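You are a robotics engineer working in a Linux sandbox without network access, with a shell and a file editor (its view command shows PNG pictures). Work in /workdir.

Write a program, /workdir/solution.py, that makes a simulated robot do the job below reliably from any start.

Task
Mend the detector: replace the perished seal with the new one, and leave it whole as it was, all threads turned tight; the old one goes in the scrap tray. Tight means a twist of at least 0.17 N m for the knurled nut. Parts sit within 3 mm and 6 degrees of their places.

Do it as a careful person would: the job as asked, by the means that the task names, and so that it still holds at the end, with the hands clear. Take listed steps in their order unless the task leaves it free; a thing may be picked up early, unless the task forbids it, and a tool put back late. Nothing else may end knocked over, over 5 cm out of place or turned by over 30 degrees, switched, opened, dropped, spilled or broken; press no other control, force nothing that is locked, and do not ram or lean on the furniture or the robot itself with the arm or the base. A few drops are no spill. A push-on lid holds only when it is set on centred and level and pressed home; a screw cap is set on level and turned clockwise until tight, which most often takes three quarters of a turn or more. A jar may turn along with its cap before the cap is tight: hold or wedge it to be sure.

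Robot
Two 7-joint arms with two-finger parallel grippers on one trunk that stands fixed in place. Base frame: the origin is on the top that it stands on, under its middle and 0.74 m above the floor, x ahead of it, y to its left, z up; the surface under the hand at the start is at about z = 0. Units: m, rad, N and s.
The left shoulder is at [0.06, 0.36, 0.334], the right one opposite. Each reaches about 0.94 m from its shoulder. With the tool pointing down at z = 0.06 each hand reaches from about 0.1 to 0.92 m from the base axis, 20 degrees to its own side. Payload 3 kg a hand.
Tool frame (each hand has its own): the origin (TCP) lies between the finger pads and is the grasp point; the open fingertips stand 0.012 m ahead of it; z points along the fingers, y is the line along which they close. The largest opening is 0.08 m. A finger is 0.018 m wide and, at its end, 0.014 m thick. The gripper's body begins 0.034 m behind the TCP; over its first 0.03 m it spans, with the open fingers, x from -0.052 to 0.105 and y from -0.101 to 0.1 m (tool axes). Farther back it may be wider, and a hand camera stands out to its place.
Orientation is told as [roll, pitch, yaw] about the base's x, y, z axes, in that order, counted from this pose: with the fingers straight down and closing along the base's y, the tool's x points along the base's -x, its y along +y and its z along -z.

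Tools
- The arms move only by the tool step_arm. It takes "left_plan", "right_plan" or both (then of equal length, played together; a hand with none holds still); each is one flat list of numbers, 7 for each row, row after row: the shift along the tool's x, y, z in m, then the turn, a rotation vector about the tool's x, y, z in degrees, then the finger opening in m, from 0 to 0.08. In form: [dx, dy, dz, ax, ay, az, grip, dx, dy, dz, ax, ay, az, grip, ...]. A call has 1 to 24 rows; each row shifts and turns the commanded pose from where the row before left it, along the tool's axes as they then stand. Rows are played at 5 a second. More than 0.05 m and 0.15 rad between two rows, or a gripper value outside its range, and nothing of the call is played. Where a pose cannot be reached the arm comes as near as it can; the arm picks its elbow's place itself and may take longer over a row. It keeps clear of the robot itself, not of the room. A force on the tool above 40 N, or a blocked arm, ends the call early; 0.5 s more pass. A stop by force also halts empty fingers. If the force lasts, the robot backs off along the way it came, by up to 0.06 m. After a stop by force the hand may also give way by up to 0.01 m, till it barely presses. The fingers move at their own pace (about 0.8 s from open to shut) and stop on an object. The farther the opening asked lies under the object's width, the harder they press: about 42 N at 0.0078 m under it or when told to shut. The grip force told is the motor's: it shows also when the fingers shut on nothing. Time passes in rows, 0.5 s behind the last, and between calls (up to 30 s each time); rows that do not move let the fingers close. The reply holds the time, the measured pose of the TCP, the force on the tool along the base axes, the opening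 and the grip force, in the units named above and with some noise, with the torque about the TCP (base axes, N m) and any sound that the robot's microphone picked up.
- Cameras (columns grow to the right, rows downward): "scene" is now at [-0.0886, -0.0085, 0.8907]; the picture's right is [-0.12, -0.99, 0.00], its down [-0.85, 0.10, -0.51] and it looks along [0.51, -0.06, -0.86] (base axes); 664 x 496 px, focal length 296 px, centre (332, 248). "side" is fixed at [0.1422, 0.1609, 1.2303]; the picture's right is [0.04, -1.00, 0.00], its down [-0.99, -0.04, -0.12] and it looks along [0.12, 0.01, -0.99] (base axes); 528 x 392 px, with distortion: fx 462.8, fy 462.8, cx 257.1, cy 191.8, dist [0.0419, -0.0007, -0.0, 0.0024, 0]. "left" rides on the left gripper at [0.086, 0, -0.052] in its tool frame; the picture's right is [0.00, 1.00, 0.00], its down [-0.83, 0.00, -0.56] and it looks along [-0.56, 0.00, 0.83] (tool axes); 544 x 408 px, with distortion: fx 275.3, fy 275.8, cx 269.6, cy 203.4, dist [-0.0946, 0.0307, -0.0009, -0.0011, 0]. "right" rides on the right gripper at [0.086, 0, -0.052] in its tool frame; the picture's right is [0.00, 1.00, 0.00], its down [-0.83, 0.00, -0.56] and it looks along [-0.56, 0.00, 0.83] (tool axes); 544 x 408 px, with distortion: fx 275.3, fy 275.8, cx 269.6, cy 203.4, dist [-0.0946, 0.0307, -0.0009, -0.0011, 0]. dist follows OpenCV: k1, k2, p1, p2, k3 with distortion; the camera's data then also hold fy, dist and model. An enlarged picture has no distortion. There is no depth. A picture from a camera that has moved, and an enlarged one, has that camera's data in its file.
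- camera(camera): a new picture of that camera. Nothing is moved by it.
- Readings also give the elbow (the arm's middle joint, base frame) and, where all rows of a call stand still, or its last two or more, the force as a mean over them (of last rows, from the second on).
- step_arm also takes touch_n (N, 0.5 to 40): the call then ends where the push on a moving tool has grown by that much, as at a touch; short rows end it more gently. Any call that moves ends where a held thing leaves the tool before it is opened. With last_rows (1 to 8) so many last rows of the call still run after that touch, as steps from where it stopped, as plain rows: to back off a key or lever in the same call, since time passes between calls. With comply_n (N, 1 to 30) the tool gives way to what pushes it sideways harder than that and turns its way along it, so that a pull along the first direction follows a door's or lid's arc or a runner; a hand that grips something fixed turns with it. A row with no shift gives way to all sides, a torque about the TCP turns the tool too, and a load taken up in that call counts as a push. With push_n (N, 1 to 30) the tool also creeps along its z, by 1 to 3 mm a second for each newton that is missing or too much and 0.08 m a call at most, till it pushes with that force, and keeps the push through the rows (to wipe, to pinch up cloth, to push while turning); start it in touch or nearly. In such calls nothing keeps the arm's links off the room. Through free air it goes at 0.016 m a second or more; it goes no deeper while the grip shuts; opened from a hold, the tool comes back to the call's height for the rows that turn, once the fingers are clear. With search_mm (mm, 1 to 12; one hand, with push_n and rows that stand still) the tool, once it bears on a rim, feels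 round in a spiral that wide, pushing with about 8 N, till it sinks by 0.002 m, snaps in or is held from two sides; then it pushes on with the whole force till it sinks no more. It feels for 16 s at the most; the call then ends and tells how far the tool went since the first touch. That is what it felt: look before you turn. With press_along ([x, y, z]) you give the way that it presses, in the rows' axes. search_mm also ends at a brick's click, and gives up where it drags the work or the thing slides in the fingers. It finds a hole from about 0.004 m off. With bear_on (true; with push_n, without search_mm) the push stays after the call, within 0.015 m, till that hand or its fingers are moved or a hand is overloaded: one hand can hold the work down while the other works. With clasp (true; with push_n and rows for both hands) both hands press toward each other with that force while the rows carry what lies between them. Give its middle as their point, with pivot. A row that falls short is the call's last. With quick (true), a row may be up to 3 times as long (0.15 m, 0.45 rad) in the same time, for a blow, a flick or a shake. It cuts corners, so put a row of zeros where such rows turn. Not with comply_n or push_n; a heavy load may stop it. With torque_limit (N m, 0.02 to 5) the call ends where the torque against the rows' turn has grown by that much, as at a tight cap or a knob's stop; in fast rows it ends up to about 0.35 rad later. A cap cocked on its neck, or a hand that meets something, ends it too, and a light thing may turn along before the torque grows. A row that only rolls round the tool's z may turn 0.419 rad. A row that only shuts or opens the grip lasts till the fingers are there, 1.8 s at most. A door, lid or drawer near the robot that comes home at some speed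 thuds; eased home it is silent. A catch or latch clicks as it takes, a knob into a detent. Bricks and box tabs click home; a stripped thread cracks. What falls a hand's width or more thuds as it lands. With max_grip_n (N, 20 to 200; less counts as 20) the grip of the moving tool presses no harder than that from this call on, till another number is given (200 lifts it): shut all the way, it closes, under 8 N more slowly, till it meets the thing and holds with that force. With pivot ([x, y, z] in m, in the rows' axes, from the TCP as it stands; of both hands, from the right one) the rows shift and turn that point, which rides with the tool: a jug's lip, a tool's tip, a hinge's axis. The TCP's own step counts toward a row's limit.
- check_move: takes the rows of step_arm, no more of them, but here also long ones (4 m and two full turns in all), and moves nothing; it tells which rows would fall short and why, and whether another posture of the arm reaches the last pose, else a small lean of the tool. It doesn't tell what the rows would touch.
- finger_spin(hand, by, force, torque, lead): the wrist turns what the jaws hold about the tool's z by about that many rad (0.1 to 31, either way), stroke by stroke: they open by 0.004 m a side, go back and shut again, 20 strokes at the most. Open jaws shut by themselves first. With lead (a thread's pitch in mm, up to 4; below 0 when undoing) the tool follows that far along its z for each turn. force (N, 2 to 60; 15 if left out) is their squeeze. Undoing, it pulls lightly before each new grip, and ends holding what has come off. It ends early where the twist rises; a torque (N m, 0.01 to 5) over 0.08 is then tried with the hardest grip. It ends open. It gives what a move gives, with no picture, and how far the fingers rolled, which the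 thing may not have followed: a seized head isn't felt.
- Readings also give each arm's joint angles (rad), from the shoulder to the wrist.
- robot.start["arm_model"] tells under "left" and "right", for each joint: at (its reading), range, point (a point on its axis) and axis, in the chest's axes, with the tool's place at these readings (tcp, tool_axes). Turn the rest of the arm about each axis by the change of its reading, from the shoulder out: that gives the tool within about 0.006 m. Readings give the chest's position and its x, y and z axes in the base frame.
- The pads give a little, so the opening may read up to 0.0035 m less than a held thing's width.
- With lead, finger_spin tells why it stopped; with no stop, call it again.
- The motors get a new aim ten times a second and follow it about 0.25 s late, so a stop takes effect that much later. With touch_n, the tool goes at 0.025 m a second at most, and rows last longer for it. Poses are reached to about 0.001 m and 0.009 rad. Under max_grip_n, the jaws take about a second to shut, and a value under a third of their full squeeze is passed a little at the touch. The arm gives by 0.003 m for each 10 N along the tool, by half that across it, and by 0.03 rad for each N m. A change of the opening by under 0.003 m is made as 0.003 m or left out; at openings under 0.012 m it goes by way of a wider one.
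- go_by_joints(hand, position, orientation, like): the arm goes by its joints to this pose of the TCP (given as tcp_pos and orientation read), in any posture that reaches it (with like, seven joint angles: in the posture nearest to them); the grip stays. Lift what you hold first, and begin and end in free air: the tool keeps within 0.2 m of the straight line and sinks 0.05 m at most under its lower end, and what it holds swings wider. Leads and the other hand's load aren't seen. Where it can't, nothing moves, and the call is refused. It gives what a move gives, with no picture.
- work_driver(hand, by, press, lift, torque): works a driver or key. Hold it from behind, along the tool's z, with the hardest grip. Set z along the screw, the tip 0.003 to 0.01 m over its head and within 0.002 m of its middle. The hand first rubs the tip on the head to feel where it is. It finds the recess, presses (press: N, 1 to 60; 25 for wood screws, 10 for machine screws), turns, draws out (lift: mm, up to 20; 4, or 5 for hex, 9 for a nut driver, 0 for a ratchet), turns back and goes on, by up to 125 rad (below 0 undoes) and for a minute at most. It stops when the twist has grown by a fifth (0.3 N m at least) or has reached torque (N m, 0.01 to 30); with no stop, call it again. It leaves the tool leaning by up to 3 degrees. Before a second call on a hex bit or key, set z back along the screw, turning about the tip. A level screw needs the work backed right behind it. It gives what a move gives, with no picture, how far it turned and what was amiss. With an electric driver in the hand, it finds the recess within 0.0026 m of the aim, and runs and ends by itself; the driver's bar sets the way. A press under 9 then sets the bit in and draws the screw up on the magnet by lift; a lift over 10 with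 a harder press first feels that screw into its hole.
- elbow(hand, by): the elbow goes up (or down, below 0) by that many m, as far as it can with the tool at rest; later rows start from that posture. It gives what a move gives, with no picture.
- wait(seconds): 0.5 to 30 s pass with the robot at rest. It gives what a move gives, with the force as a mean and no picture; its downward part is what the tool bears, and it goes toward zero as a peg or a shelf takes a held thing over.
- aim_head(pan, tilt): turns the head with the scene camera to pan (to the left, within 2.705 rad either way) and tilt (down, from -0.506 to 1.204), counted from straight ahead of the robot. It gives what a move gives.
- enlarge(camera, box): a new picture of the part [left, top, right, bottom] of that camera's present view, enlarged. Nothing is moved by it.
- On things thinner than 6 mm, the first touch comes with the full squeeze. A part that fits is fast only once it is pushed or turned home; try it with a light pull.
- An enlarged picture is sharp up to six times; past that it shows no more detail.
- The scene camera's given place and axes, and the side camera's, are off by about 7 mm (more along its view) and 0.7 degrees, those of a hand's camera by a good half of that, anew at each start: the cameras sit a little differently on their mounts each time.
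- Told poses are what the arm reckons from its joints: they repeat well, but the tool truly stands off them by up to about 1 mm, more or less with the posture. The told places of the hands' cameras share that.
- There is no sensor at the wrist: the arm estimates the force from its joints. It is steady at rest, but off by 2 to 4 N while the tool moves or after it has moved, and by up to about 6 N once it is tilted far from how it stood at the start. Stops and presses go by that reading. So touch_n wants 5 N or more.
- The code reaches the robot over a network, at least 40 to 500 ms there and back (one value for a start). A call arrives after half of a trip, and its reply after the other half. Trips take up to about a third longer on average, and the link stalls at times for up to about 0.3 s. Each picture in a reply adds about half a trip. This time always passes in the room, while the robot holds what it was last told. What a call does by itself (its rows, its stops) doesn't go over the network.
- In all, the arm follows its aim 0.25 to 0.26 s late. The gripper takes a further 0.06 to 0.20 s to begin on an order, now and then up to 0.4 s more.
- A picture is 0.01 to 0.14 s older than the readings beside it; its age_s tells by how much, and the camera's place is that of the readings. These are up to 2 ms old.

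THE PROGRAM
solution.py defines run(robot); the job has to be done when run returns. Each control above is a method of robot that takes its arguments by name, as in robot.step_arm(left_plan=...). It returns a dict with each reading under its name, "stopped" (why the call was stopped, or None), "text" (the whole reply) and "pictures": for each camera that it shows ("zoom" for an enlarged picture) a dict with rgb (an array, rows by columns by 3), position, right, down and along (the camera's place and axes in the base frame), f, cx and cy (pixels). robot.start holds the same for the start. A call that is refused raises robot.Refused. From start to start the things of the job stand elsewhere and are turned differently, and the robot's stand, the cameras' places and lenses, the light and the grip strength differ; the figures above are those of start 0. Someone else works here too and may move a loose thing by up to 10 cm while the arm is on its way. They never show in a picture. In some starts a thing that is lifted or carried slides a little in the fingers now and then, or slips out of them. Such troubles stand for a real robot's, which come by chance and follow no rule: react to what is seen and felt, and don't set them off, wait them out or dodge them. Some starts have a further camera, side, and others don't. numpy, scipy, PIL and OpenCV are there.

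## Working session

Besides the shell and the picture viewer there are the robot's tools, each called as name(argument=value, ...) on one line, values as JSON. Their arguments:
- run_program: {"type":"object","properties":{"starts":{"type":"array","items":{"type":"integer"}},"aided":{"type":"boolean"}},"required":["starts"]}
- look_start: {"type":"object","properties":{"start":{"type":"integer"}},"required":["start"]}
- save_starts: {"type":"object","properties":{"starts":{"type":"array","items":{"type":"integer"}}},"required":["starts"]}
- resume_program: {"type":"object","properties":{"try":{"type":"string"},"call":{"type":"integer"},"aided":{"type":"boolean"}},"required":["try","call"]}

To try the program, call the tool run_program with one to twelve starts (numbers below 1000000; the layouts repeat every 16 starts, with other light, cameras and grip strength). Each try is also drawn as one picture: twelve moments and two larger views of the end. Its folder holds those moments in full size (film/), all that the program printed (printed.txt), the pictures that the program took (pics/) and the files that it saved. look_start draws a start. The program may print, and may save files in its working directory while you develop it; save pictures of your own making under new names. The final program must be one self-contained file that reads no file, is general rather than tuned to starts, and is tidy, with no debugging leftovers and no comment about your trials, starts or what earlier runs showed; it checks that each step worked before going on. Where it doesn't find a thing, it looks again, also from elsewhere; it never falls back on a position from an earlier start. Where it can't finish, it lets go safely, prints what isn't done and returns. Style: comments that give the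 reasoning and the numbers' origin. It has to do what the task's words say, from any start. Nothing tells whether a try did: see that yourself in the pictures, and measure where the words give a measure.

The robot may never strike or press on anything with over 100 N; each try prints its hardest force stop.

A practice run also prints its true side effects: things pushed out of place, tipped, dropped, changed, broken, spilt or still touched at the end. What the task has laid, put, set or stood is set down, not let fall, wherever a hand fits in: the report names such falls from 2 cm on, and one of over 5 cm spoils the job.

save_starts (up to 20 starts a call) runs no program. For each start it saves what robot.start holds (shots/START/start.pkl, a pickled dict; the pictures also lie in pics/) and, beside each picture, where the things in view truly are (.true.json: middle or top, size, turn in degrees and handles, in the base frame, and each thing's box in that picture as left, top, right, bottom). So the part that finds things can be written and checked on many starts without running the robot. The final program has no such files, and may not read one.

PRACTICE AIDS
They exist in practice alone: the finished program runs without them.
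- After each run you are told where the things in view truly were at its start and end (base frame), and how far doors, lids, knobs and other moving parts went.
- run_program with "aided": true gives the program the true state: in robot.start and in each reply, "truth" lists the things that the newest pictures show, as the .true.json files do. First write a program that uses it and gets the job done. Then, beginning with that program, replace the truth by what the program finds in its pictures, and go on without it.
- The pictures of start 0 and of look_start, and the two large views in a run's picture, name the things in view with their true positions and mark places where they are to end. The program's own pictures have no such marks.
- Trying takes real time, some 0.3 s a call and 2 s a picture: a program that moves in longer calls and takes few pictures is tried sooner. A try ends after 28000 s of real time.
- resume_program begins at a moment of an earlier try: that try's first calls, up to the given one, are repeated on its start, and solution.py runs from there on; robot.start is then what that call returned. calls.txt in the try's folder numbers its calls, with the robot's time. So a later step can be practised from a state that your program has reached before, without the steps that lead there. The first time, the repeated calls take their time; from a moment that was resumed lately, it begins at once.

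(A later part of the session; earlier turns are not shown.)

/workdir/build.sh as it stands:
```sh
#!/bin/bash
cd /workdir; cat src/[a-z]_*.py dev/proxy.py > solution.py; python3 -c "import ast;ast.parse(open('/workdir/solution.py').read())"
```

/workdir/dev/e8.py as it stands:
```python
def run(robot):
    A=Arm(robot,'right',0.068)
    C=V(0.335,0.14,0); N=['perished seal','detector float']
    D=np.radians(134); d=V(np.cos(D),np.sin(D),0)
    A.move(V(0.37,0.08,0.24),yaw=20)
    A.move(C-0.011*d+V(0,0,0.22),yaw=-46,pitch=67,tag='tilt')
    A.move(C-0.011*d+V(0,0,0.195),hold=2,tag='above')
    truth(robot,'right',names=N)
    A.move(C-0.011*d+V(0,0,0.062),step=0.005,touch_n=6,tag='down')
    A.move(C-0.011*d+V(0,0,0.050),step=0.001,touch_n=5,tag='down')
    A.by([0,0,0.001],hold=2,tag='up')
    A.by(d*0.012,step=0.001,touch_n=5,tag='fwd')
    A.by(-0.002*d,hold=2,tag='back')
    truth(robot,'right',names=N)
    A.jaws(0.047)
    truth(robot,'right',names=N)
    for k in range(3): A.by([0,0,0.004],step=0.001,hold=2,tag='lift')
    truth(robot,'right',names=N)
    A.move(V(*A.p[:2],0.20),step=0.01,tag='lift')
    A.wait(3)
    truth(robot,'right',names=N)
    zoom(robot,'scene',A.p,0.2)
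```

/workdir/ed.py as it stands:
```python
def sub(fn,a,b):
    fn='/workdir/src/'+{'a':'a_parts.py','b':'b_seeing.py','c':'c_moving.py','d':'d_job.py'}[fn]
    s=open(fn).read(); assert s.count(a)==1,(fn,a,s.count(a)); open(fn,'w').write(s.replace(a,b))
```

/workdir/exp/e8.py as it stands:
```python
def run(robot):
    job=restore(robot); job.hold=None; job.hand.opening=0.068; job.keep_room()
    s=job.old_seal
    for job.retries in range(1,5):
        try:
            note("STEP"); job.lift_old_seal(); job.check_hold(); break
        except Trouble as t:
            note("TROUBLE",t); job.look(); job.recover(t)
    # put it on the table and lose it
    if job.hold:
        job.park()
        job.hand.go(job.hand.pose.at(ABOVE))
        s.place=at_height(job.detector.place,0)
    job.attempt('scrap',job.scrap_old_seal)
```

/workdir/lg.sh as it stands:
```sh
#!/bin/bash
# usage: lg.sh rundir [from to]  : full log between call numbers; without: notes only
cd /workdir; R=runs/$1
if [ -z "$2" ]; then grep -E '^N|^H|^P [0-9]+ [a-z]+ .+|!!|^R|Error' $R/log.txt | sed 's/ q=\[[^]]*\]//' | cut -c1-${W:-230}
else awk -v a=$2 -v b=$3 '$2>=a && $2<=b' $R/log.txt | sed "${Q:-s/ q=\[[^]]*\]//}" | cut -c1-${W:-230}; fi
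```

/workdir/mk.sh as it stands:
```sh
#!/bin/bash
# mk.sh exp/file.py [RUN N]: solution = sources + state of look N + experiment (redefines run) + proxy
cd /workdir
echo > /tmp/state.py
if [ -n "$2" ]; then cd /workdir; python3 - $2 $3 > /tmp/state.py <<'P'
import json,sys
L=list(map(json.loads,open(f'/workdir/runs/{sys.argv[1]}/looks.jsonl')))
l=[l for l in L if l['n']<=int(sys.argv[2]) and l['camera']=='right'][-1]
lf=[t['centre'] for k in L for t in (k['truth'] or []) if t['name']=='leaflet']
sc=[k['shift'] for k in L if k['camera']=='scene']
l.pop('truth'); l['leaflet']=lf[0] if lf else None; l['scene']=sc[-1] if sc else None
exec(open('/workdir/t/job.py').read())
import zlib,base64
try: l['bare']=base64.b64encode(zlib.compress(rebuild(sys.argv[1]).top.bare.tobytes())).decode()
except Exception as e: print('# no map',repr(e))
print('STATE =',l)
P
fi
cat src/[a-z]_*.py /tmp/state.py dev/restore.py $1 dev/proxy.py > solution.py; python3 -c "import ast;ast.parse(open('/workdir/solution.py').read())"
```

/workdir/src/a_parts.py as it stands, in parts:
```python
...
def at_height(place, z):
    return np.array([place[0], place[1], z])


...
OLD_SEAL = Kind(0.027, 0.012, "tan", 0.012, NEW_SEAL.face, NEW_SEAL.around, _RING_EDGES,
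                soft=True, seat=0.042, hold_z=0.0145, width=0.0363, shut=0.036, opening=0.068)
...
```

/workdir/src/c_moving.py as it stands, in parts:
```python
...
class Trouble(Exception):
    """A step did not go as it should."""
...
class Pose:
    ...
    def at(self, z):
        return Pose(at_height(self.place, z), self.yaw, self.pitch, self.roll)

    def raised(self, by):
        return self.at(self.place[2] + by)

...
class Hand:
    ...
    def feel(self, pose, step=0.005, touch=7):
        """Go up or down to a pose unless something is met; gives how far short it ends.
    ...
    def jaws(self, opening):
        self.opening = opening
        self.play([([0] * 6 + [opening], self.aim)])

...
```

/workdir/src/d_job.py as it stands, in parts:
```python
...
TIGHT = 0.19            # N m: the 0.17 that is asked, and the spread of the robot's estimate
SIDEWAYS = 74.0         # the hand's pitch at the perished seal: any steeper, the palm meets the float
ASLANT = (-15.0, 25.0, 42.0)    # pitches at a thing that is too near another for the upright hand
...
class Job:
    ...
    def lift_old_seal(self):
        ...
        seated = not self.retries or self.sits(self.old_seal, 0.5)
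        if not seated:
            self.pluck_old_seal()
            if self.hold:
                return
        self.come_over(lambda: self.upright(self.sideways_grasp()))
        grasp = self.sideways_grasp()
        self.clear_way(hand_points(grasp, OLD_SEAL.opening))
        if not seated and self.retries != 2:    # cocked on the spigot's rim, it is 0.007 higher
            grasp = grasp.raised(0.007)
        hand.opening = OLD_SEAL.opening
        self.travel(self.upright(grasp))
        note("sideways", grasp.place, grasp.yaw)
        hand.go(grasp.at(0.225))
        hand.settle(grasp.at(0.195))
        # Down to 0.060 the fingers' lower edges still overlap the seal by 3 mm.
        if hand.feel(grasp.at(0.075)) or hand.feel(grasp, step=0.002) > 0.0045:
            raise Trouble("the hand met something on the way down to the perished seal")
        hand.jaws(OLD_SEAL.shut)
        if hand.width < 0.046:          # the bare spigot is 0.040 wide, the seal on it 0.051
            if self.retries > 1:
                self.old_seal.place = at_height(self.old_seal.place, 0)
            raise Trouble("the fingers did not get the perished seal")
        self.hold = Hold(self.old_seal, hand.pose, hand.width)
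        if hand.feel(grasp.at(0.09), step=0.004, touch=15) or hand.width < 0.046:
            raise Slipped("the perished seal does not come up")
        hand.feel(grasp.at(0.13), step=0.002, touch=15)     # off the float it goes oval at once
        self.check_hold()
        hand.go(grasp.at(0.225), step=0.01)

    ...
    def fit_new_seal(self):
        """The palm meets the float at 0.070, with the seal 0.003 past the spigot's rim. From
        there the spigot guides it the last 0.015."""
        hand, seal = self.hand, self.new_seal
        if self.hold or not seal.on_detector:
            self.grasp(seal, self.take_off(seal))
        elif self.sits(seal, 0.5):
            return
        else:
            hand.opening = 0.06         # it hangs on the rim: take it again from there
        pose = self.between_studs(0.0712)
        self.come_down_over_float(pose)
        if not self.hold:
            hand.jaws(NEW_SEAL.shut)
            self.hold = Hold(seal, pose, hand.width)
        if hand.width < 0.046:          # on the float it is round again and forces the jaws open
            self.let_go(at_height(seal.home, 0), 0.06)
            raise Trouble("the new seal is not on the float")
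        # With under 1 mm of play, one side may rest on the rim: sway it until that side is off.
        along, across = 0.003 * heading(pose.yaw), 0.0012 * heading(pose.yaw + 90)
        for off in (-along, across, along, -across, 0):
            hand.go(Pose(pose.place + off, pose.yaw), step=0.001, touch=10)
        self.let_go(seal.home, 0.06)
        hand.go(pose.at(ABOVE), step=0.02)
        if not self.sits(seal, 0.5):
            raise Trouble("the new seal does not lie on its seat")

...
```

```bash
cd /workdir && ./lg.sh 047_start25 | grep -v worth | cut -c1-200 | head -50; ./lg.sh 047_start25 26 36 | grep -v worth
```

```text
P 1 right float[135 140 73] seal[167 -24 6] tube[334 -86 40] gasket[334 -86 82] head[386 15 21]y-116 nut[285 15 8] nut[284 91 8] old[133 138 60]t23 tray[166 -179 4]y-68 lever[622 1012 281] tray[166 -1
N 5 t=374.5 STEP
N 8 t=378.8 sits perished seal [-1.2915  8.2129  0.    ] 0 0.366 0.4471
N 16 t=392.1 pluck 0.0363
N 24 t=405.8 sideways [0.1424 0.1307 0.0622] -52.03
m 32 t=426.9 21 [143.1 131.6 116.1] [0.6 73.8 -51.3] F[-1.8 -0.1 -1.0] Mz=0.00 w=36.7 gf=10.5 {'touch_n': 15} !! stopped in row 14 (right hand): the held thing left the tool; the commanded pose is now
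N 33 t=428.9 TROUBLE the perished seal has slipped
P 34 right float[136 141 73] old[137 142 60]t24
H 34 perished seal [-63.1 2.8 23.5] tilt 24 w 36.3
N 38 t=440.2 STEP
N 41 t=444.4 sits perished seal [0.7731 6.9495 0.    ] 0 0.318 0.6326
N 48 t=456.6 pluck 0.0363
N 56 t=470.1 sideways [0.1424 0.1307 0.0552] -52.03
N 64 t=489.4 TROUBLE the perished seal does not come up
P 65 right old[136 142 60]t24
H 65 perished seal [7.4 -2.1 3.8] tilt 24 w 48.4
N 70 t=503.9 STEP
P 73 right old[137 142 60]t25
N 73 t=508.0 sits perished seal [3.5871 6.2646 0.    ] 0 0.3439 0.5928
N 80 t=520.4 pluck 0.0363
N 88 t=534.1 sideways [0.1424 0.1307 0.0622] -52.03
N 98 t=554.7 TROUBLE the perished seal does not come up
P 99 right float[138 143 76]t14 old[139 144 65]t33
H 99 perished seal [-1.6 5.8 4.1] tilt 33 w 40.2
N 104 t=568.2 STEP
P 107 right float[136 140 73] old[137 142 60]t25
N 107 t=572.9 sits perished seal [3.4845 6.0967 0.    ] 0 0.3344 0.5776
N 115 t=585.9 pluck 0.0363
N 123 t=599.1 sideways [0.1424 0.1307 0.0622] -52.03
N 130 t=616.8 TROUBLE the perished seal does not come up
P 131 right float[139 142 76]t13 old[140 144 66]t31
H 131 perished seal [-2.2 6.3 5.9] tilt 31 w 39.8
N 136 t=630.8 STEP scrap
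P 140 right float[136 141 74]t3 old[138 143 60]t27
N 142 t=637.0 sideways [0.1424 0.1307 0.0552] -52.03
N 149 t=654.8 TROUBLE the perished seal does not come up
P 150 right float[135 141 73] old[137 142 60]t25
H 150 perished seal [7.3 -1.3 3.0] tilt 25 w 48.4
N 155 t=668.8 STEP scrap
N 158 t=672.7 sits perished seal [0.8359 6.8361 0.    ] 0 0.3214 0.6242
N 166 t=686.0 pluck 0.0363
N 174 t=699.5 sideways [0.1424 0.1307 0.0622] -52.03
N 182 t=718.1 TROUBLE the perished seal does not come up
P 183 right float[138 143 75]t13 old[139 144 64]t32
H 183 perished seal [-1.4 5.6 4.1] tilt 32 w 40.2
N 188 t=732.6 STEP scrap
P 191 right float[136 141 73] old[137 143 60]t26
N 191 t=736.5 sits perished seal [3.8197 5.9522 0.    ] 0 0.3739 0.6195
N 198 t=748.7 pluck 0.0363
N 206 t=762.2 sideways [0.1424 0.1307 0.0552] -52.03
m 26 t=411.4 3 [142.3 129.9 195.2] [-0.4 73.9 -52.2] F[-0.8 -0.6 -3.0] Mz=-0.05 w=68.3 gf=0.0   
m 27 t=416.9 24 [142.3 131.2 79.5] [-0.5 73.9 -52.3] F[-0.9 0.7 -2.7] Mz=0.09 w=68.3 gf=0.1 {'touch_n': 7}  
m 28 t=417.8 1 [142.3 131.0 74.9] [-0.7 73.9 -52.5] F[-0.5 1.2 -2.6] Mz=0.16 w=68.3 gf=0.0 {'touch_n': 7}  
m 29 t=419.8 7 [142.2 130.7 62.0] [-0.5 73.9 -52.3] F[-1.0 -0.3 -2.6] Mz=0.03 w=68.3 gf=0.1 {'touch_n': 7}  
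m 30 t=421.1 1 [140.3 129.8 61.8] [-0.5 74.3 -52.3] F[-5.1 -3.3 -1.1] Mz=0.16 w=51.9 gf=37.8   
m 31 t=423.3 8 [144.1 131.2 90.0] [0.5 73.7 -51.9] F[-0.2 0.1 -3.4] Mz=0.09 w=51.9 gf=38.1 {'touch_n': 15}  
m 32 t=426.9 21 [143.1 131.6 116.1] [0.6 73.8 -51.3] F[-1.8 -0.1 -1.0] Mz=0.00 w=36.7 gf=10.5 {'touch_n': 15} !! stopped in row 14 (right hand): the held thing left the tool; the commanded pose is now the measured one 
m 33 t=428.9 7 [142.7 129.8 129.5] [0.5 73.8 -51.5] F[-0.8 0.7 -3.0] Mz=0.00 w=36.3 gf=0.2 {'touch_n': 15}  
N 33 t=428.9 TROUBLE the perished seal has slipped
P 34 right float[136 141 73] old[137 142 60]t24
H 34 perished seal [-63.1 2.8 23.5] tilt 24 w 36.3
m 35 t=430.5 1 [142.7 129.9 129.4] [0.5 73.8 -51.5] F[-0.8 0.5 -3.0] Mz=-0.01 w=68.3 gf=0.1   
m 36 t=434.7 18 [142.6 130.1 215.4] [0.5 73.8 -51.4] F[0.4 -0.7 -3.0] Mz=0.05 w=68.3 gf=0.0 {'touch_n': 15}  
```

```bash
cd /workdir && for r in $(ls runs | grep -E '^0(3[0-9]|4[01])'); do n=$(grep -m1 -E '^N [0-9]+ \S+ sideways' runs/$r/log.txt 2>/dev/null | awk '{print $2}'); [ -z "$n" ] && continue; echo "== $r"; awk -v a=$((n+6)) -v b=$((n+13)) '$2>=a && $2<=b' runs/$r/log.txt | grep -E '^m|^H|TROUB' | sed 's/ q=\[[^]]*\]//' | awk '{ if ($1=="m") {z=$7; w=""; for(i=1;i<=NF;i++) if($i ~ /^w=|^gf=/) w=w" "$i; printf "%s%s%s | ", z, w, (/left the/?" LEFT":"")} else if ($1=="H") printf "H%s%s%s t%s | ", $5,$6,$7,$9; else printf "TROUBLE | "} END {print ""}' | cut -c1-260; done
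```

```text
== 030_start1
74.8] w=67.7 gf=0.1 | 55.1] w=67.7 gf=0.1 | 54.9] w=51.4 gf=37.8 | 90.0] w=51.4 gf=38.3 | 125.4] w=36.5 gf=3.4 | 224.9] w=36.5 gf=2.9 | 
== 030_start13
195.5] w=67.5 gf=0.2 | 129.6] w=67.5 gf=0.0 | 74.6] w=67.5 gf=0.0 | 54.9] w=67.5 gf=0.0 | 55.6] w=51.2 gf=41.9 | 89.7] w=51.2 gf=41.6 | 124.7] w=36.3 gf=2.8 | 
== 030_start14
129.1] w=67.5 gf=0.0 | 74.0] w=67.5 gf=0.1 | 55.7] w=67.5 gf=0.1 | 55.7] w=51.2 gf=41.2 | 72.3] w=40.0 gf=24.9 LEFT | TROUBLE | 72.4] w=40.0 gf=25.0 | 
== 030_start15
129.3] w=67.6 gf=0.0 | 74.8] w=67.6 gf=0.0 | 55.2] w=67.6 gf=0.1 | 55.2] w=51.3 gf=32.0 | 90.1] w=51.3 gf=32.1 | 125.4] w=36.5 gf=2.6 | 225.0] w=36.5 gf=3.0 | 
== 030_start2
129.8] w=67.6 gf=0.1 | 74.6] w=67.6 gf=0.0 | 55.6] w=67.6 gf=0.0 | 55.8] w=51.3 gf=37.4 | 89.7] w=51.3 gf=36.7 | 125.7] w=36.4 gf=3.1 | 225.5] w=36.4 gf=3.4 | 
== 030_start3
74.7] w=67.7 gf=0.0 | 55.1] w=67.7 gf=0.0 | 55.1] w=51.1 gf=42.3 | 90.0] w=51.1 gf=42.1 | 125.6] w=36.4 gf=2.6 | 224.7] w=36.4 gf=3.2 | 
== 030_start4
130.0] w=68.5 gf=0.0 | 74.8] w=68.5 gf=0.1 | 54.9] w=68.5 gf=0.0 | 55.0] w=51.3 gf=37.2 | 89.3] w=51.3 gf=37.0 | 119.1] w=35.2 gf=3.8 LEFT | TROUBLE | 
== 030_start5
74.7] w=67.5 gf=0.0 | 54.9] w=67.5 gf=0.0 | 55.3] w=51.1 gf=44.8 | 89.6] w=51.1 gf=44.8 | 116.9] w=36.4 gf=3.7 LEFT | TROUBLE | 117.1] w=36.2 gf=3.3 | 
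== 030_start6
129.7] w=68.4 gf=0.0 | 74.6] w=68.4 gf=0.1 | 58.4] w=68.4 gf=0.1 | TROUBLE | 58.4] w=68.4 gf=0.0 | 310.7] w=68.4 gf=0.1 | 
== 030_start7
74.8] w=68.4 gf=0.1 | 55.0] w=68.4 gf=0.1 | 55.0] w=51.2 gf=45.3 | 89.7] w=51.2 gf=45.3 | 118.1] w=35.6 gf=3.2 LEFT | TROUBLE | 118.1] w=35.6 gf=3.5 | 
== 034_start0
74.6] w=67.7 gf=0.1 | 54.9] w=67.7 gf=0.1 | 55.0] w=51.2 gf=41.9 | 90.0] w=51.2 gf=41.9 | 125.0] w=36.5 gf=2.7 | 124.9] w=36.5 gf=3.0 | 225.4] w=36.5 gf=3.1 | 
== 034_start11
90.0] w=51.4 gf=40.0 | 116.7] w=36.4 gf=3.7 LEFT | 116.6] w=36.4 gf=2.7 | 224.3] w=36.4 gf=3.1 | 225.0] w=36.4 gf=3.0 | H[-3.6-0.27.8] t29 | 129.8] w=36.4 gf=3.0 | 
== 034_start12
54.9] w=51.3 gf=40.5 | 90.1] w=51.1 gf=41.1 | 125.3] w=36.5 gf=3.4 | 125.3] w=36.5 gf=2.9 | 225.1] w=36.5 gf=2.4 | 225.5] w=36.5 gf=2.2 | H[-5.2-0.58.2] t29 | 
== 034_start14
55.1] w=51.2 gf=40.6 | 90.1] w=51.2 gf=41.0 | 115.3] w=36.3 gf=2.6 LEFT | 115.3] w=36.3 gf=2.5 | 224.9] w=36.3 gf=3.1 | 226.1] w=36.3 gf=3.2 | 
== 034_start2
75.2] w=68.5 gf=0.1 | 55.2] w=68.5 gf=0.0 | 55.2] w=51.3 gf=37.2 | 90.1] w=51.3 gf=37.2 | 118.8] w=35.6 gf=3.7 LEFT | 118.7] w=35.6 gf=3.3 | 225.2] w=35.6 gf=3.0 | 
== 034_start4
55.2] w=51.3 gf=36.5 | 89.6] w=51.3 gf=37.3 | 125.4] w=36.3 gf=2.9 | 125.3] w=36.3 gf=2.8 | 224.5] w=36.3 gf=2.9 | 225.3] w=36.3 gf=3.0 | H[-6.7-0.29.3] t29 | 
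== 034_start5
74.9] w=67.5 gf=0.0 | 55.1] w=67.5 gf=0.0 | 55.4] w=51.1 gf=45.1 | 90.1] w=51.1 gf=45.0 | 125.5] w=36.2 gf=3.2 | 125.4] w=36.2 gf=2.8 | 225.2] w=36.2 gf=3.0 | 
== 034_start6
90.0] w=51.3 gf=40.9 | 117.8] w=35.1 gf=3.7 LEFT | 117.6] w=35.1 gf=3.8 | 225.5] w=35.1 gf=3.7 | 225.0] w=35.1 gf=3.4 | H[-5.7-0.59.9] t29 | 129.9] w=35.1 gf=3.8 | 
== 034_start7
90.4] w=51.2 gf=45.0 | 118.0] w=34.8 gf=3.3 LEFT | 117.9] w=34.8 gf=3.8 | 224.4] w=34.8 gf=4.0 | 225.8] w=34.8 gf=4.3 | H[-6.20.39.1] t29 | 129.8] w=34.8 gf=3.7 | 
== 034_start8
90.6] w=51.4 gf=42.7 | 124.6] w=36.4 gf=3.7 | 124.6] w=36.4 gf=3.0 | 224.9] w=36.4 gf=3.0 | 226.2] w=36.4 gf=3.6 | H[-3.1-0.59.8] t31 | 130.5] w=36.4 gf=2.7 | 
== 034_start9
89.6] w=51.1 gf=39.7 | 116.5] w=36.4 gf=3.5 LEFT | 116.5] w=36.4 gf=3.4 | 224.7] w=36.4 gf=2.5 | 225.6] w=36.4 gf=2.8 | H[-5.4-0.48.2] t29 | 129.9] w=36.4 gf=2.8 | 
== 041_start1
55.3] w=51.4 gf=38.2 | 89.6] w=51.4 gf=37.5 | 125.5] w=36.8 gf=2.7 | 125.5] w=36.8 gf=3.0 | 224.6] w=36.8 gf=3.0 | 224.8] w=37.0 gf=3.1 | H[-6.0-0.19.3] t29 | 
== 041_start10
55.2] w=51.2 gf=37.1 | 90.3] w=51.2 gf=37.1 | 125.5] w=36.7 gf=2.4 | 125.3] w=36.7 gf=2.5 | 224.4] w=36.7 gf=3.4 | 226.6] w=36.7 gf=2.4 | H[-5.2-0.28.3] t29 | 
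== 041_start11
54.8] w=67.9 gf=0.0 | 54.7] w=51.4 gf=40.5 | 89.7] w=51.4 gf=40.1 | 118.2] w=34.7 gf=3.8 LEFT | 118.3] w=34.7 gf=4.1 | 225.0] w=34.7 gf=4.1 | 225.9] w=34.7 gf=3.4 | 
== 041_start13
55.4] w=67.8 gf=0.1 | 55.6] w=51.2 gf=42.1 | 89.5] w=51.2 gf=41.3 | 124.7] w=36.6 gf=3.1 | 124.6] w=36.6 gf=2.9 | 225.2] w=36.6 gf=2.5 | 225.2] w=36.6 gf=2.7 | 
== 041_start15
90.0] w=51.3 gf=31.4 | 125.3] w=36.9 gf=2.6 | 125.0] w=36.9 gf=3.1 | 225.3] w=36.9 gf=2.5 | 223.8] w=36.9 gf=3.0 | H[-5.5-0.39.7] t29 | 129.9] w=36.9 gf=2.2 | 
== 041_start18
89.8] w=51.3 gf=36.2 | 120.6] w=29.1 gf=10.9 LEFT | 120.6] w=35.7 gf=0.0 | TROUBLE | H[-25.9-0.319.5] t58 | 120.5] w=67.8 gf=0.1 | 215.1] w=67.8 gf=0.2 | 360.3] w=67.8 gf=0.0 | 360.3] w=67.8 gf=0.1 | 
== 041_start22
60.1] w=68.0 gf=0.1 | 60.8] w=51.3 gf=39.9 | TROUBLE | 60.8] w=66.2 gf=0.1 | 179.0] w=66.2 gf=0.1 | 214.1] w=66.2 gf=0.2 | 359.5] w=66.2 gf=0.1 | 360.4] w=66.2 gf=0.0 | 
== 041_start25
55.5] w=68.3 gf=0.2 | 55.3] w=51.5 gf=37.9 | 89.4] w=51.5 gf=38.1 | 117.2] w=34.3 gf=4.5 LEFT | 117.1] w=37.1 gf=0.0 | TROUBLE | H[-48.1-3.116.3] t18 | 117.1] w=68.3 gf=0.0 | 214.7] w=68.3 gf=0.0 | 
== 041_start26
89.6] w=51.1 gf=39.8 | 124.5] w=36.7 gf=2.3 | 124.4] w=36.7 gf=2.6 | 225.3] w=36.7 gf=2.6 | 225.7] w=36.7 gf=3.1 | H[-4.9-0.48.8] t29 | 130.5] w=36.7 gf=2.7 | 
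== 041_start29
89.8] w=51.3 gf=43.1 | 124.8] w=36.5 gf=2.6 | 124.7] w=36.5 gf=2.9 | 224.9] w=36.5 gf=3.1 | 225.8] w=36.5 gf=2.8 | H[-6.10.19.3] t29 | 130.6] w=36.5 gf=2.5 | 
== 041_start3
55.0] w=51.1 gf=41.5 | 89.9] w=51.1 gf=41.8 | 125.2] w=36.7 gf=2.6 | 125.1] w=36.7 gf=2.3 | 225.1] w=36.7 gf=3.2 | 224.4] w=36.7 gf=2.8 | H[-3.90.39.4] t29 | 
== 041_start5
54.6] w=51.1 gf=45.0 | 89.8] w=51.1 gf=45.0 | 125.9] w=36.5 gf=3.4 | 125.7] w=36.5 gf=2.7 | 225.2] w=36.7 gf=3.7 | 224.7] w=36.5 gf=2.5 | H[-4.9-0.110.2] t29 | 
```

```bash
cd /workdir && cat > /tmp/ed1.py <<'E'
from ed import sub
sub('d','''        if not seated and self.retries != 2:    # cocked on the spigot's rim, it is 0.007 higher
            grasp = grasp.raised(0.007)
''','')
sub('d','''        # Down to 0.060 the fingers' lower edges still overlap the seal by 3 mm.
        if hand.feel(grasp.at(0.075)) or hand.feel(grasp, step=0.002) > 0.0045:
            raise Trouble("the hand met something on the way down to the perished seal")
        hand.jaws(OLD_SEAL.shut)
        if hand.width < 0.046:          # the bare spigot is 0.040 wide, the seal on it 0.051
            if self.retries > 1:
                self.old_seal.place = at_height(self.old_seal.place, 0)
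            raise Trouble("the fingers did not get the perished seal")
''','''        blocked = hand.feel(grasp.at(0.075))
        for rise in ([0] if seated else [0.007, 0]):    # cocked on the spigot's rim it is higher
            # Stopped 0.0045 short, the fingers' lower edges still overlap the seal by 0.003.
            if blocked or hand.feel(grasp.raised(rise), step=0.002) > 0.0045:
                raise Trouble("the hand met something on the way down to the perished seal")
            hand.jaws(OLD_SEAL.shut)
            if hand.width > ON_FLOAT:
                break
            hand.jaws(OLD_SEAL.opening)
        else:
            self.old_seal.place = at_height(self.old_seal.place, 0)
            raise Trouble("the perished seal is no longer on its seat")
''')
sub('d','''touch=15) or hand.width < 0.046:''','''touch=15) or hand.width < ON_FLOAT:''')
sub('d','''        if hand.width < 0.046:          # on the float it is round again and forces the jaws open''','''        if hand.width < ON_FLOAT:       # on the float it is round again and forces the jaws open''')
sub('d','''SIDEWAYS = 74.0 ''','''ON_FLOAT = 0.046        # the jaws read 0.040 on the bare float or spigot, 0.051 with a seal round it
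SIDEWAYS = 74.0 ''')
E
python3 /tmp/ed1.py; ./mk.sh exp/e8.py 041_start18 168
```

```text
(no output)
```

resume_program(try="041_start18", call=172, aided=true)

```text
start 18: the program ran to its end; ended at 559 s after 71 calls; force stops 0; side effects: none; picture: runs/048_start18/film.png
truly, at the start (base frame, m): detector float middle [0.185, 0.19, 0.073], turned -90.0 degrees; seal middle [0.247, 0.027, 0.006], turned -32.0 degrees; sight tube middle [0.185, 0.19, 0.094], turned -90.0 degrees; vent head middle [0.185, 0.19, 0.164], turned -90.0 degrees; knurled nut middle [0.185, 0.231, 0.163], turned -90.0 degrees; knurled nut middle [0.185, 0.149, 0.163], turned -90.0 degrees; perished seal middle [0.185, 0.19, 0.048], turned -90.0 degrees; scrap tray top [0.235, -0.208, 0.004], turned -103.0 degrees; leaflet middle [0.391, 0.514, 0.133], turned -89.0 degrees
truly, at the end (base frame, m): detector float middle [0.185, 0.19, 0.073], turned -91.0 degrees; seal middle [0.247, 0.027, 0.006], turned -32.0 degrees; sight tube middle [0.41, 0.115, 0.04], turned -103.0 degrees; top gasket middle [0.41, 0.115, 0.082], turned -103.0 degrees; knurled nut middle [0.36, 0.065, 0.008], turned 76.0 degrees; knurled nut middle [0.335, 0.115, 0.008], turned 90.0 degrees; perished seal middle [0.227, -0.206, 0.01], turned 32.0 degrees; scrap tray top [0.235, -0.208, 0.004], turned -103.0 degrees; leaflet middle [0.391, 0.514, 0.133], turned -89.0 degrees; door lever middle [0.672, 1.061, 0.281], turned to -0.0 degrees (shut 0.0, open 40.0)
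truly, parts that move: door lever turns from 0 (shut) to 40 (open) degrees: -0 at the start, -0 to -0 on the way, -0 at the end
```

```bash
cd /workdir && ./lg.sh 048_start18 | grep -v worth | cut -c1-260 | head -50
```

```text
P 1 right float[184 189 73] seal[247 27 6] tube[410 115 40] gasket[410 115 82] head[435 -10 21]y-92 nut[360 65 8] nut[335 115 8] old[179 196 88]t58 tray[235 -208 4]y-103 tray[235 -208 11]y-103 lever[672 1061 281]
N 5 t=436.5 STEP
N 8 t=442.6 sits perished seal [-2.7056  8.0161  0.    ] 0 0.3083 0.4291
N 15 t=458.2 pluck 0.0534
P 21 right float[185 190 73] old[295 -59 214]t102 tray[235 -208 11]y-103
H 21 perished seal [-8.7 -0.2 -2.5] tilt 102 w 36.9
N 21 t=473.6 park perished seal [ 0.293  -0.0588  0.028 ] 8.133
N 27 t=488.0 above perished seal -0.0042
N 30 t=493.0 STEP scrap
P 34 right old[314 -56 6]t180
N 36 t=500.2 tray [ 0.234 -0.208  0.   ] (([ 0.2345 -0.2083  0.    ] 76.58 1))
N 37 t=500.2 in tray ()
N 44 t=511.2 search perished seal (([ 0.3099 -0.0529  0.    ] 0.972893))
P 48 right tray[235 -208 11]y-103
N 50 t=521.1 close perished seal [ 0.3099 -0.0529  0.    ] (([ 0.314  -0.0556  0.    ] 0 0.8328 ))
P 60 right old[237 -208 219]t135
H 60 perished seal [-1.6 0.0 0.1] tilt 135 w 36.6
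P 62 right old[238 -210 122]t135
H 62 perished seal [-2.1 -0.2 0.3] tilt 135 w 36.6
N 62 t=540.0 tray [ 0.2345 -0.2083  0.    ] (([ 0.2348 -0.2084  0.    ] 76.58 0.9572))
P 69 right old[227 -206 10]t180
N 69 t=551.5 in tray (([ 0.2262 -0.2063  0.004 ] 0.9271 1))
```

```bash
cd /workdir && ./build.sh && mkdir -p old/src_049 && cp src/*.py old/src_049/
```

```text
(no output)
```

run_program(starts=[11,18,22,25,13,10,36,37,38,39,40,46], aided=true)

```text
start 11: the program ran to its end; ended at 950 s after 415 calls; force stops 0; side effects: none; picture: runs/049_start11/film.png
truly, at the start (base frame, m): detector float middle [0.285, 0.19, 0.073], turned -90.0 degrees; seal middle [0.31, 0.002, 0.006], turned 46.0 degrees; sight tube middle [0.285, 0.19, 0.094], turned -90.0 degrees; vent head middle [0.285, 0.19, 0.164], turned -90.0 degrees; knurled nut middle [0.285, 0.231, 0.163], turned -90.0 degrees; knurled nut middle [0.285, 0.149, 0.163], turned -90.0 degrees; perished seal middle [0.285, 0.19, 0.048], turned -90.0 degrees; scrap tray top [0.302, -0.198, 0.004], turned -58.0 degrees; leaflet middle [0.5, 0.508, 0.133], turned -101.0 degrees
truly, at the end (base frame, m): detector float middle [0.285, 0.19, 0.073], turned -90.0 degrees; seal middle [0.285, 0.19, 0.048], turned 30.0 degrees; sight tube middle [0.286, 0.191, 0.094], turned -75.0 degrees; vent head middle [0.285, 0.191, 0.164], turned -90.0 degrees; knurled nut middle [0.285, 0.231, 0.163], turned -122.0 degrees; knurled nut middle [0.285, 0.149, 0.163], turned 20.0 degrees; perished seal middle [0.302, -0.199, 0.01], turned -103.0 degrees; scrap tray top [0.302, -0.198, 0.004], turned -58.0 degrees; leaflet middle [0.5, 0.508, 0.133], turned -101.0 degrees
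second nut on: a part has slipped out of the fingers
Done: the new seal is in, the perished one in the scrap tray, and both nuts are tight.

start 18: the program ran to its end; ended at 901 s after 368 calls; force stops 0; side effects: none; picture: runs/049_start18/film.png
truly, at the start (base frame, m): detector float middle [0.185, 0.19, 0.073], turned -90.0 degrees; seal middle [0.247, 0.027, 0.006], turned -32.0 degrees; sight tube middle [0.185, 0.19, 0.094], turned -90.0 degrees; vent head middle [0.185, 0.19, 0.164], turned -90.0 degrees; knurled nut middle [0.185, 0.231, 0.163], turned -90.0 degrees; knurled nut middle [0.185, 0.149, 0.163], turned -90.0 degrees; perished seal middle [0.185, 0.19, 0.048], turned -90.0 degrees; scrap tray top [0.235, -0.208, 0.004], turned -103.0 degrees; leaflet middle [0.391, 0.514, 0.133], turned -89.0 degrees
truly, at the end (base frame, m): detector float middle [0.185, 0.19, 0.073], turned -90.0 degrees; seal middle [0.185, 0.189, 0.048], turned -56.0 degrees; sight tube middle [0.185, 0.19, 0.094], turned -105.0 degrees; vent head middle [0.186, 0.19, 0.164], turned -90.0 degrees; knurled nut middle [0.185, 0.231, 0.163], turned 143.0 degrees; knurled nut middle [0.185, 0.149, 0.163], turned 8.0 degrees; perished seal middle [0.236, -0.209, 0.01], turned -58.0 degrees; scrap tray top [0.235, -0.208, 0.004], turned -103.0 degrees; leaflet middle [0.391, 0.514, 0.133], turned -89.0 degrees
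Done: the new seal is in, the perished one in the scrap tray, and both nuts are tight.

start 22: the program ran to its end; ended at 887 s after 407 calls; force stops 0; side effects: none; picture: runs/049_start22/film.png
truly, at the start (base frame, m): detector float middle [0.335, 0.14, 0.073], turned -90.0 degrees; seal middle [0.353, -0.003, 0.006], turned -176.0 degrees; sight tube middle [0.335, 0.14, 0.094], turned -90.0 degrees; vent head middle [0.335, 0.14, 0.164], turned -90.0 degrees; knurled nut middle [0.335, 0.181, 0.163], turned -90.0 degrees; knurled nut middle [0.335, 0.099, 0.163], turned -90.0 degrees; perished seal middle [0.335, 0.14, 0.048], turned -90.0 degrees; scrap tray top [0.398, -0.196, 0.004], turned -112.0 degrees; leaflet middle [0.502, 0.358, 0.133], turned -83.0 degrees; scrap tray middle [0.398, -0.196, 0.011], turned -112.0 degrees
truly, at the end (base frame, m): detector float middle [0.335, 0.14, 0.073], turned -90.0 degrees; seal middle [0.335, 0.139, 0.048], turned 157.0 degrees; sight tube middle [0.335, 0.14, 0.094], turned 27.0 degrees; vent head middle [0.335, 0.141, 0.164], turned -89.0 degrees; knurled nut middle [0.335, 0.181, 0.163], turned 27.0 degrees; knurled nut middle [0.335, 0.099, 0.163], turned 56.0 degrees; perished seal middle [0.4, -0.196, 0.01], turned -68.0 degrees; scrap tray top [0.398, -0.196, 0.004], turned -112.0 degrees; leaflet middle [0.502, 0.358, 0.133], turned -83.0 degrees
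Done: the new seal is in, the perished one in the scrap tray, and both nuts are tight.

start 25: the program ran to its end; ended at 787 s after 377 calls; force stops 0; side effects: none; picture: runs/049_start25/film.png
truly, at the start (base frame, m): seal middle [0.167, -0.024, 0.006], turned -51.0 degrees; sight tube middle [0.135, 0.14, 0.094], turned -90.0 degrees; vent head middle [0.135, 0.14, 0.164], turned -90.0 degrees; knurled nut middle [0.135, 0.181, 0.163], turned -90.0 degrees; knurled nut middle [0.135, 0.099, 0.163], turned -90.0 degrees; perished seal middle [0.135, 0.14, 0.048], turned -90.0 degrees; scrap tray top [0.166, -0.179, 0.004], turned -68.0 degrees; leaflet middle [0.364, 0.443, 0.133], turned -107.0 degrees
truly, at the end (base frame, m): seal middle [0.135, 0.14, 0.048], turned -38.0 degrees; sight tube middle [0.135, 0.139, 0.094], turned -69.0 degrees; vent head middle [0.135, 0.141, 0.164], turned -90.0 degrees; knurled nut middle [0.135, 0.181, 0.163], turned 162.0 degrees; knurled nut middle [0.135, 0.099, 0.163], turned 37.0 degrees; perished seal middle [0.168, -0.178, 0.01], turned -23.0 degrees; scrap tray top [0.166, -0.179, 0.004], turned -68.0 degrees; leaflet middle [0.364, 0.443, 0.133], turned -107.0 degrees; scrap tray middle [0.166, -0.179, 0.011], turned -68.0 degrees
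Done: the new seal is in, the perished one in the scrap tray, and both nuts are tight.

start 13: the program ran to its end; ended at 848 s after 414 calls; force stops 0; side effects: none; picture: runs/049_start13/film.png
truly, at the start (base frame, m): seal middle [0.299, -0.037, 0.006], turned -156.0 degrees; sight tube middle [0.265, 0.074, 0.094], turned -135.0 degrees; vent head middle [0.265, 0.074, 0.164], turned -135.0 degrees; knurled nut middle [0.294, 0.103, 0.163], turned -135.0 degrees; knurled nut middle [0.236, 0.045, 0.163], turned -135.0 degrees; perished seal middle [0.265, 0.074, 0.048], turned -135.0 degrees; scrap tray top [0.138, -0.086, 0.004], turned -148.0 degrees; leaflet middle [0.614, 0.026, 0.133], turned -135.0 degrees
truly, at the end (base frame, m): seal middle [0.265, 0.074, 0.048], turned 157.0 degrees; sight tube middle [0.265, 0.074, 0.094], turned -72.0 degrees; vent head middle [0.266, 0.074, 0.164], turned -135.0 degrees; knurled nut middle [0.294, 0.103, 0.163], turned -141.0 degrees; knurled nut middle [0.236, 0.045, 0.163], turned -6.0 degrees; perished seal middle [0.141, -0.083, 0.01], turned 154.0 degrees; scrap tray top [0.138, -0.086, 0.004], turned -148.0 degrees; scrap tray middle [0.138, -0.086, 0.011], turned -148.0 degrees; leaflet middle [0.614, 0.026, 0.133], turned -135.0 degrees
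perished seal into the scrap tray: the perished seal has slipped
Done: the new seal is in, the perished one in the scrap tray, and both nuts are tight.

start 10: the program ran to its end; ended at 897 s after 447 calls; force stops 0; side effects: none; picture: runs/049_start10/film.png
truly, at the start (base frame, m): detector float middle [0.335, 0.14, 0.073], turned -90.0 degrees; seal middle [0.436, 0.147, 0.006], turned -113.0 degrees; sight tube middle [0.335, 0.14, 0.094], turned -90.0 degrees; vent head middle [0.335, 0.14, 0.164], turned -90.0 degrees; knurled nut middle [0.335, 0.181, 0.163], turned -90.0 degrees; knurled nut middle [0.335, 0.099, 0.163], turned -90.0 degrees; perished seal middle [0.335, 0.14, 0.048], turned -90.0 degrees; scrap tray top [0.394, -0.249, 0.004], turned -51.0 degrees; leaflet middle [0.606, 0.392, 0.133], turned -94.0 degrees
truly, at the end (base frame, m): detector float middle [0.335, 0.14, 0.073], turned -90.0 degrees; seal middle [0.335, 0.14, 0.048], turned -129.0 degrees; sight tube middle [0.336, 0.14, 0.094], turned -79.0 degrees; vent head middle [0.335, 0.14, 0.164], turned -90.0 degrees; knurled nut middle [0.335, 0.181, 0.163], turned -69.0 degrees; knurled nut middle [0.335, 0.099, 0.163], turned 8.0 degrees; perished seal middle [0.395, -0.252, 0.01], turned -96.0 degrees; scrap tray top [0.394, -0.249, 0.004], turned -51.0 degrees; leaflet middle [0.606, 0.392, 0.133], turned -94.0 degrees
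sight tube on: the sight tube does not go home
sight tube on: the sight tube has slipped
second nut on: a part has slipped out of the fingers
Done: the new seal is in, the perished one in the scrap tray, and both nuts are tight.

start 36: the program ran to its end; ended at 750 s after 368 calls; force stops 0; side effects: none; picture: runs/049_start36/film.png
truly, at the start (base frame, m): detector float middle [0.335, 0.14, 0.073], turned -90.0 degrees; seal middle [0.223, -0.002, 0.006], turned 125.0 degrees; sight tube middle [0.335, 0.14, 0.094], turned -90.0 degrees; vent head middle [0.335, 0.14, 0.164], turned -90.0 degrees; knurled nut middle [0.335, 0.181, 0.163], turned -90.0 degrees; knurled nut middle [0.335, 0.099, 0.163], turned -90.0 degrees; perished seal middle [0.335, 0.14, 0.048], turned -90.0 degrees; scrap tray top [0.459, -0.103, 0.004], turned -64.0 degrees; leaflet middle [0.562, 0.325, 0.133], turned -74.0 degrees; scrap tray middle [0.459, -0.103, 0.011], turned -64.0 degrees
truly, at the end (base frame, m): detector float middle [0.335, 0.14, 0.073], turned -90.0 degrees; seal middle [0.335, 0.14, 0.048], turned 111.0 degrees; sight tube middle [0.335, 0.14, 0.094], turned -90.0 degrees; vent head middle [0.335, 0.14, 0.164], turned -90.0 degrees; knurled nut middle [0.335, 0.181, 0.163], turned 56.0 degrees; knurled nut middle [0.335, 0.099, 0.163], turned 22.0 degrees; perished seal middle [0.46, -0.105, 0.01], turned -110.0 degrees; scrap tray top [0.459, -0.103, 0.004], turned -64.0 degrees; leaflet middle [0.562, 0.325, 0.133], turned -74.0 degrees; scrap tray middle [0.459, -0.103, 0.011], turned -64.0 degrees
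Done: the new seal is in, the perished one in the scrap tray, and both nuts are tight.

start 37: the program ran to its end; ended at 875 s after 434 calls; force stops 0; side effects: none; picture: runs/049_start37/film.png
truly, at the start (base frame, m): detector float middle [0.335, 0.14, 0.073], turned -90.0 degrees; seal middle [0.201, 0.096, 0.006], turned -109.0 degrees; sight tube middle [0.335, 0.14, 0.094], turned -90.0 degrees; vent head middle [0.335, 0.14, 0.164], turned -90.0 degrees; knurled nut middle [0.335, 0.181, 0.163], turned -90.0 degrees; knurled nut middle [0.335, 0.099, 0.163], turned -90.0 degrees; perished seal middle [0.335, 0.14, 0.048], turned -90.0 degrees; scrap tray top [0.238, -0.081, 0.004], turned -129.0 degrees; leaflet middle [0.543, 0.429, 0.133], turned -90.0 degrees
truly, at the end (base frame, m): detector float middle [0.335, 0.14, 0.073], turned -90.0 degrees; seal middle [0.335, 0.14, 0.048], turned -112.0 degrees; sight tube middle [0.335, 0.14, 0.094], turned -130.0 degrees; vent head middle [0.335, 0.14, 0.164], turned -90.0 degrees; knurled nut middle [0.335, 0.181, 0.163], turned 177.0 degrees; knurled nut middle [0.335, 0.099, 0.163], turned 27.0 degrees; perished seal middle [0.24, -0.082, 0.01], turned -84.0 degrees; scrap tray top [0.238, -0.081, 0.004], turned -129.0 degrees; scrap tray middle [0.238, -0.081, 0.011], turned -129.0 degrees; leaflet middle [0.543, 0.429, 0.133], turned -90.0 degrees
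sight tube on: the sight tube has slipped
sight tube on: the sight tube does not sit at its place
Done: the new seal is in, the perished one in the scrap tray, and both nuts are tight.

start 38: the program ran to its end; ended at 676 s after 440 calls; force stops 0; side effects: none; picture: runs/049_start38/film.png
truly, at the start (base frame, m): detector float middle [0.335, 0.14, 0.073], turned -90.0 degrees; seal middle [0.353, -0.003, 0.006], turned -176.0 degrees; sight tube middle [0.335, 0.14, 0.094], turned -90.0 degrees; vent head middle [0.335, 0.14, 0.164], turned -90.0 degrees; knurled nut middle [0.335, 0.181, 0.163], turned -90.0 degrees; knurled nut middle [0.335, 0.099, 0.163], turned -90.0 degrees; perished seal middle [0.335, 0.14, 0.048], turned -90.0 degrees; scrap tray top [0.398, -0.196, 0.004], turned -112.0 degrees; leaflet middle [0.502, 0.358, 0.133], turned -83.0 degrees; scrap tray middle [0.398, -0.196, 0.011], turned -112.0 degrees
truly, at the end (base frame, m): detector float middle [0.334, 0.14, 0.073], turned -90.0 degrees; seal middle [0.353, -0.003, 0.006], turned -176.0 degrees; sight tube middle [0.51, -0.01, 0.04], turned -76.0 degrees; top gasket middle [0.51, -0.01, 0.082], turned -76.0 degrees; vent head middle [0.135, 0.19, 0.021], turned -83.0 degrees; knurled nut middle [0.461, 0.04, 0.008], turned 99.0 degrees; knurled nut middle [0.185, 0.09, 0.008], turned 117.0 degrees; perished seal middle [0.332, 0.145, 0.087], turned -103.0 degrees; scrap tray top [0.398, -0.196, 0.004], turned -112.0 degrees; scrap tray middle [0.398, -0.196, 0.011], turned -112.0 degrees
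perished seal into the scrap tray: a part has slipped out of the fingers
perished seal into the scrap tray: a part has slipped out of the fingers
perished seal into the scrap tray: the perished seal is no longer on its seat
perished seal into the scrap tray: the perished seal is not to be found
perished seal into the scrap tray: the perished seal is not to be found
Not done: perished seal into the scrap tray, new seal on, sight tube on, vent head on, second nut on, first nut on, first nut snug, second nut snug, second nut tight, first nut tight, last look

start 39: the program ran to its end; ended at 823 s after 423 calls; force stops 0; side effects: none; picture: runs/049_start39/film.png
truly, at the start (base frame, m): detector float middle [0.235, 0.09, 0.073], turned -90.0 degrees; seal middle [0.319, 0.058, 0.006], turned 2.0 degrees; sight tube middle [0.235, 0.09, 0.094], turned -90.0 degrees; vent head middle [0.235, 0.09, 0.164], turned -90.0 degrees; knurled nut middle [0.235, 0.131, 0.163], turned -90.0 degrees; knurled nut middle [0.235, 0.049, 0.163], turned -90.0 degrees; perished seal middle [0.235, 0.09, 0.048], turned -90.0 degrees; scrap tray top [0.356, -0.121, 0.004], turned 94.0 degrees; leaflet middle [0.468, 0.362, 0.133], turned -89.0 degrees; scrap tray middle [0.356, -0.121, 0.011], turned 94.0 degrees
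truly, at the end (base frame, m): seal middle [0.235, 0.091, 0.048], turned 34.0 degrees; sight tube middle [0.235, 0.09, 0.094], turned -69.0 degrees; vent head middle [0.236, 0.089, 0.164], turned -90.0 degrees; knurled nut middle [0.235, 0.131, 0.163], turned -77.0 degrees; knurled nut middle [0.235, 0.049, 0.163], turned 40.0 degrees; perished seal middle [0.356, -0.122, 0.01], turned -131.0 degrees; scrap tray top [0.356, -0.121, 0.004], turned 94.0 degrees; door lever middle [0.722, 0.961, 0.281], turned to -0.0 degrees (shut 0.0, open 40.0); scrap tray middle [0.356, -0.121, 0.011], turned 94.0 degrees; leaflet middle [0.468, 0.362, 0.133], turned -89.0 degrees
truly, parts that move: door lever turns from 0 (shut) to 40 (open) degrees: -0 at the start, -0 to -0 on the way, -0 at the end
first nut on: the knurled nut has slipped
Done: the new seal is in, the perished one in the scrap tray, and both nuts are tight.

start 40: the program ran to its end; ended at 763 s after 373 calls; force stops 0; side effects: none; picture: runs/049_start40/film.png
truly, at the start (base frame, m): detector float middle [0.285, 0.19, 0.073], turned -90.0 degrees; seal middle [0.359, -0.008, 0.006], turned -118.0 degrees; sight tube middle [0.285, 0.19, 0.094], turned -90.0 degrees; vent head middle [0.285, 0.19, 0.164], turned -90.0 degrees; knurled nut middle [0.285, 0.231, 0.163], turned -90.0 degrees; knurled nut middle [0.285, 0.149, 0.163], turned -90.0 degrees; perished seal middle [0.285, 0.19, 0.048], turned -90.0 degrees; scrap tray top [0.211, -0.176, 0.004], turned -86.0 degrees; leaflet middle [0.54, 0.568, 0.133], turned -84.0 degrees
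truly, at the end (base frame, m): detector float middle [0.285, 0.19, 0.073], turned -90.0 degrees; seal middle [0.285, 0.191, 0.048], turned -133.0 degrees; sight tube middle [0.285, 0.19, 0.094], turned -105.0 degrees; vent head middle [0.285, 0.19, 0.164], turned -90.0 degrees; knurled nut middle [0.285, 0.231, 0.163], turned 116.0 degrees; knurled nut middle [0.285, 0.149, 0.163], turned 29.0 degrees; perished seal middle [0.215, -0.176, 0.01], turned -41.0 degrees; scrap tray top [0.211, -0.176, 0.004], turned -86.0 degrees; leaflet middle [0.54, 0.568, 0.133], turned -84.0 degrees
Done: the new seal is in, the perished one in the scrap tray, and both nuts are tight.

start 46: the program ran to its end; ended at 751 s after 372 calls; force stops 0; side effects: none; picture: runs/049_start46/film.png
truly, at the start (base frame, m): seal middle [0.288, 0.078, 0.006], turned 22.0 degrees; sight tube middle [0.185, 0.19, 0.094], turned -90.0 degrees; vent head middle [0.185, 0.19, 0.164], turned -90.0 degrees; knurled nut middle [0.185, 0.231, 0.163], turned -90.0 degrees; knurled nut middle [0.185, 0.149, 0.163], turned -90.0 degrees; perished seal middle [0.185, 0.19, 0.048], turned -90.0 degrees; scrap tray top [0.161, -0.17, 0.004], turned -126.0 degrees; leaflet middle [0.448, 0.422, 0.133], turned -81.0 degrees
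truly, at the end (base frame, m): detector float middle [0.185, 0.19, 0.073], turned -90.0 degrees; seal middle [0.185, 0.19, 0.048], turned 45.0 degrees; sight tube middle [0.186, 0.19, 0.094], turned -83.0 degrees; top gasket middle [0.185, 0.19, 0.135], turned -83.0 degrees; vent head middle [0.185, 0.19, 0.164], turned -90.0 degrees; knurled nut middle [0.185, 0.231, 0.163], turned 112.0 degrees; knurled nut middle [0.185, 0.149, 0.163], turned 97.0 degrees; perished seal middle [0.161, -0.17, 0.01], turned 9.0 degrees; scrap tray top [0.161, -0.17, 0.004], turned -126.0 degrees; leaflet middle [0.448, 0.422, 0.133], turned -81.0 degrees; door lever middle [0.672, 1.062, 0.281], turned to -0.0 degrees (shut 0.0, open 40.0); scrap tray middle [0.161, -0.17, 0.011], turned -126.0 degrees
truly, parts that move: door lever turns from 0 (shut) to 40 (open) degrees: -0 at the start, -0 to -0 on the way, -0 at the end
second nut tight: a pose was out of reach
second nut tight: a pose was out of reach
second nut tight: a pose was out of reach
second nut tight: a pose was out of reach
second nut tight: a pose was out of reach
Not done: second nut tight, first nut tight, last look
```

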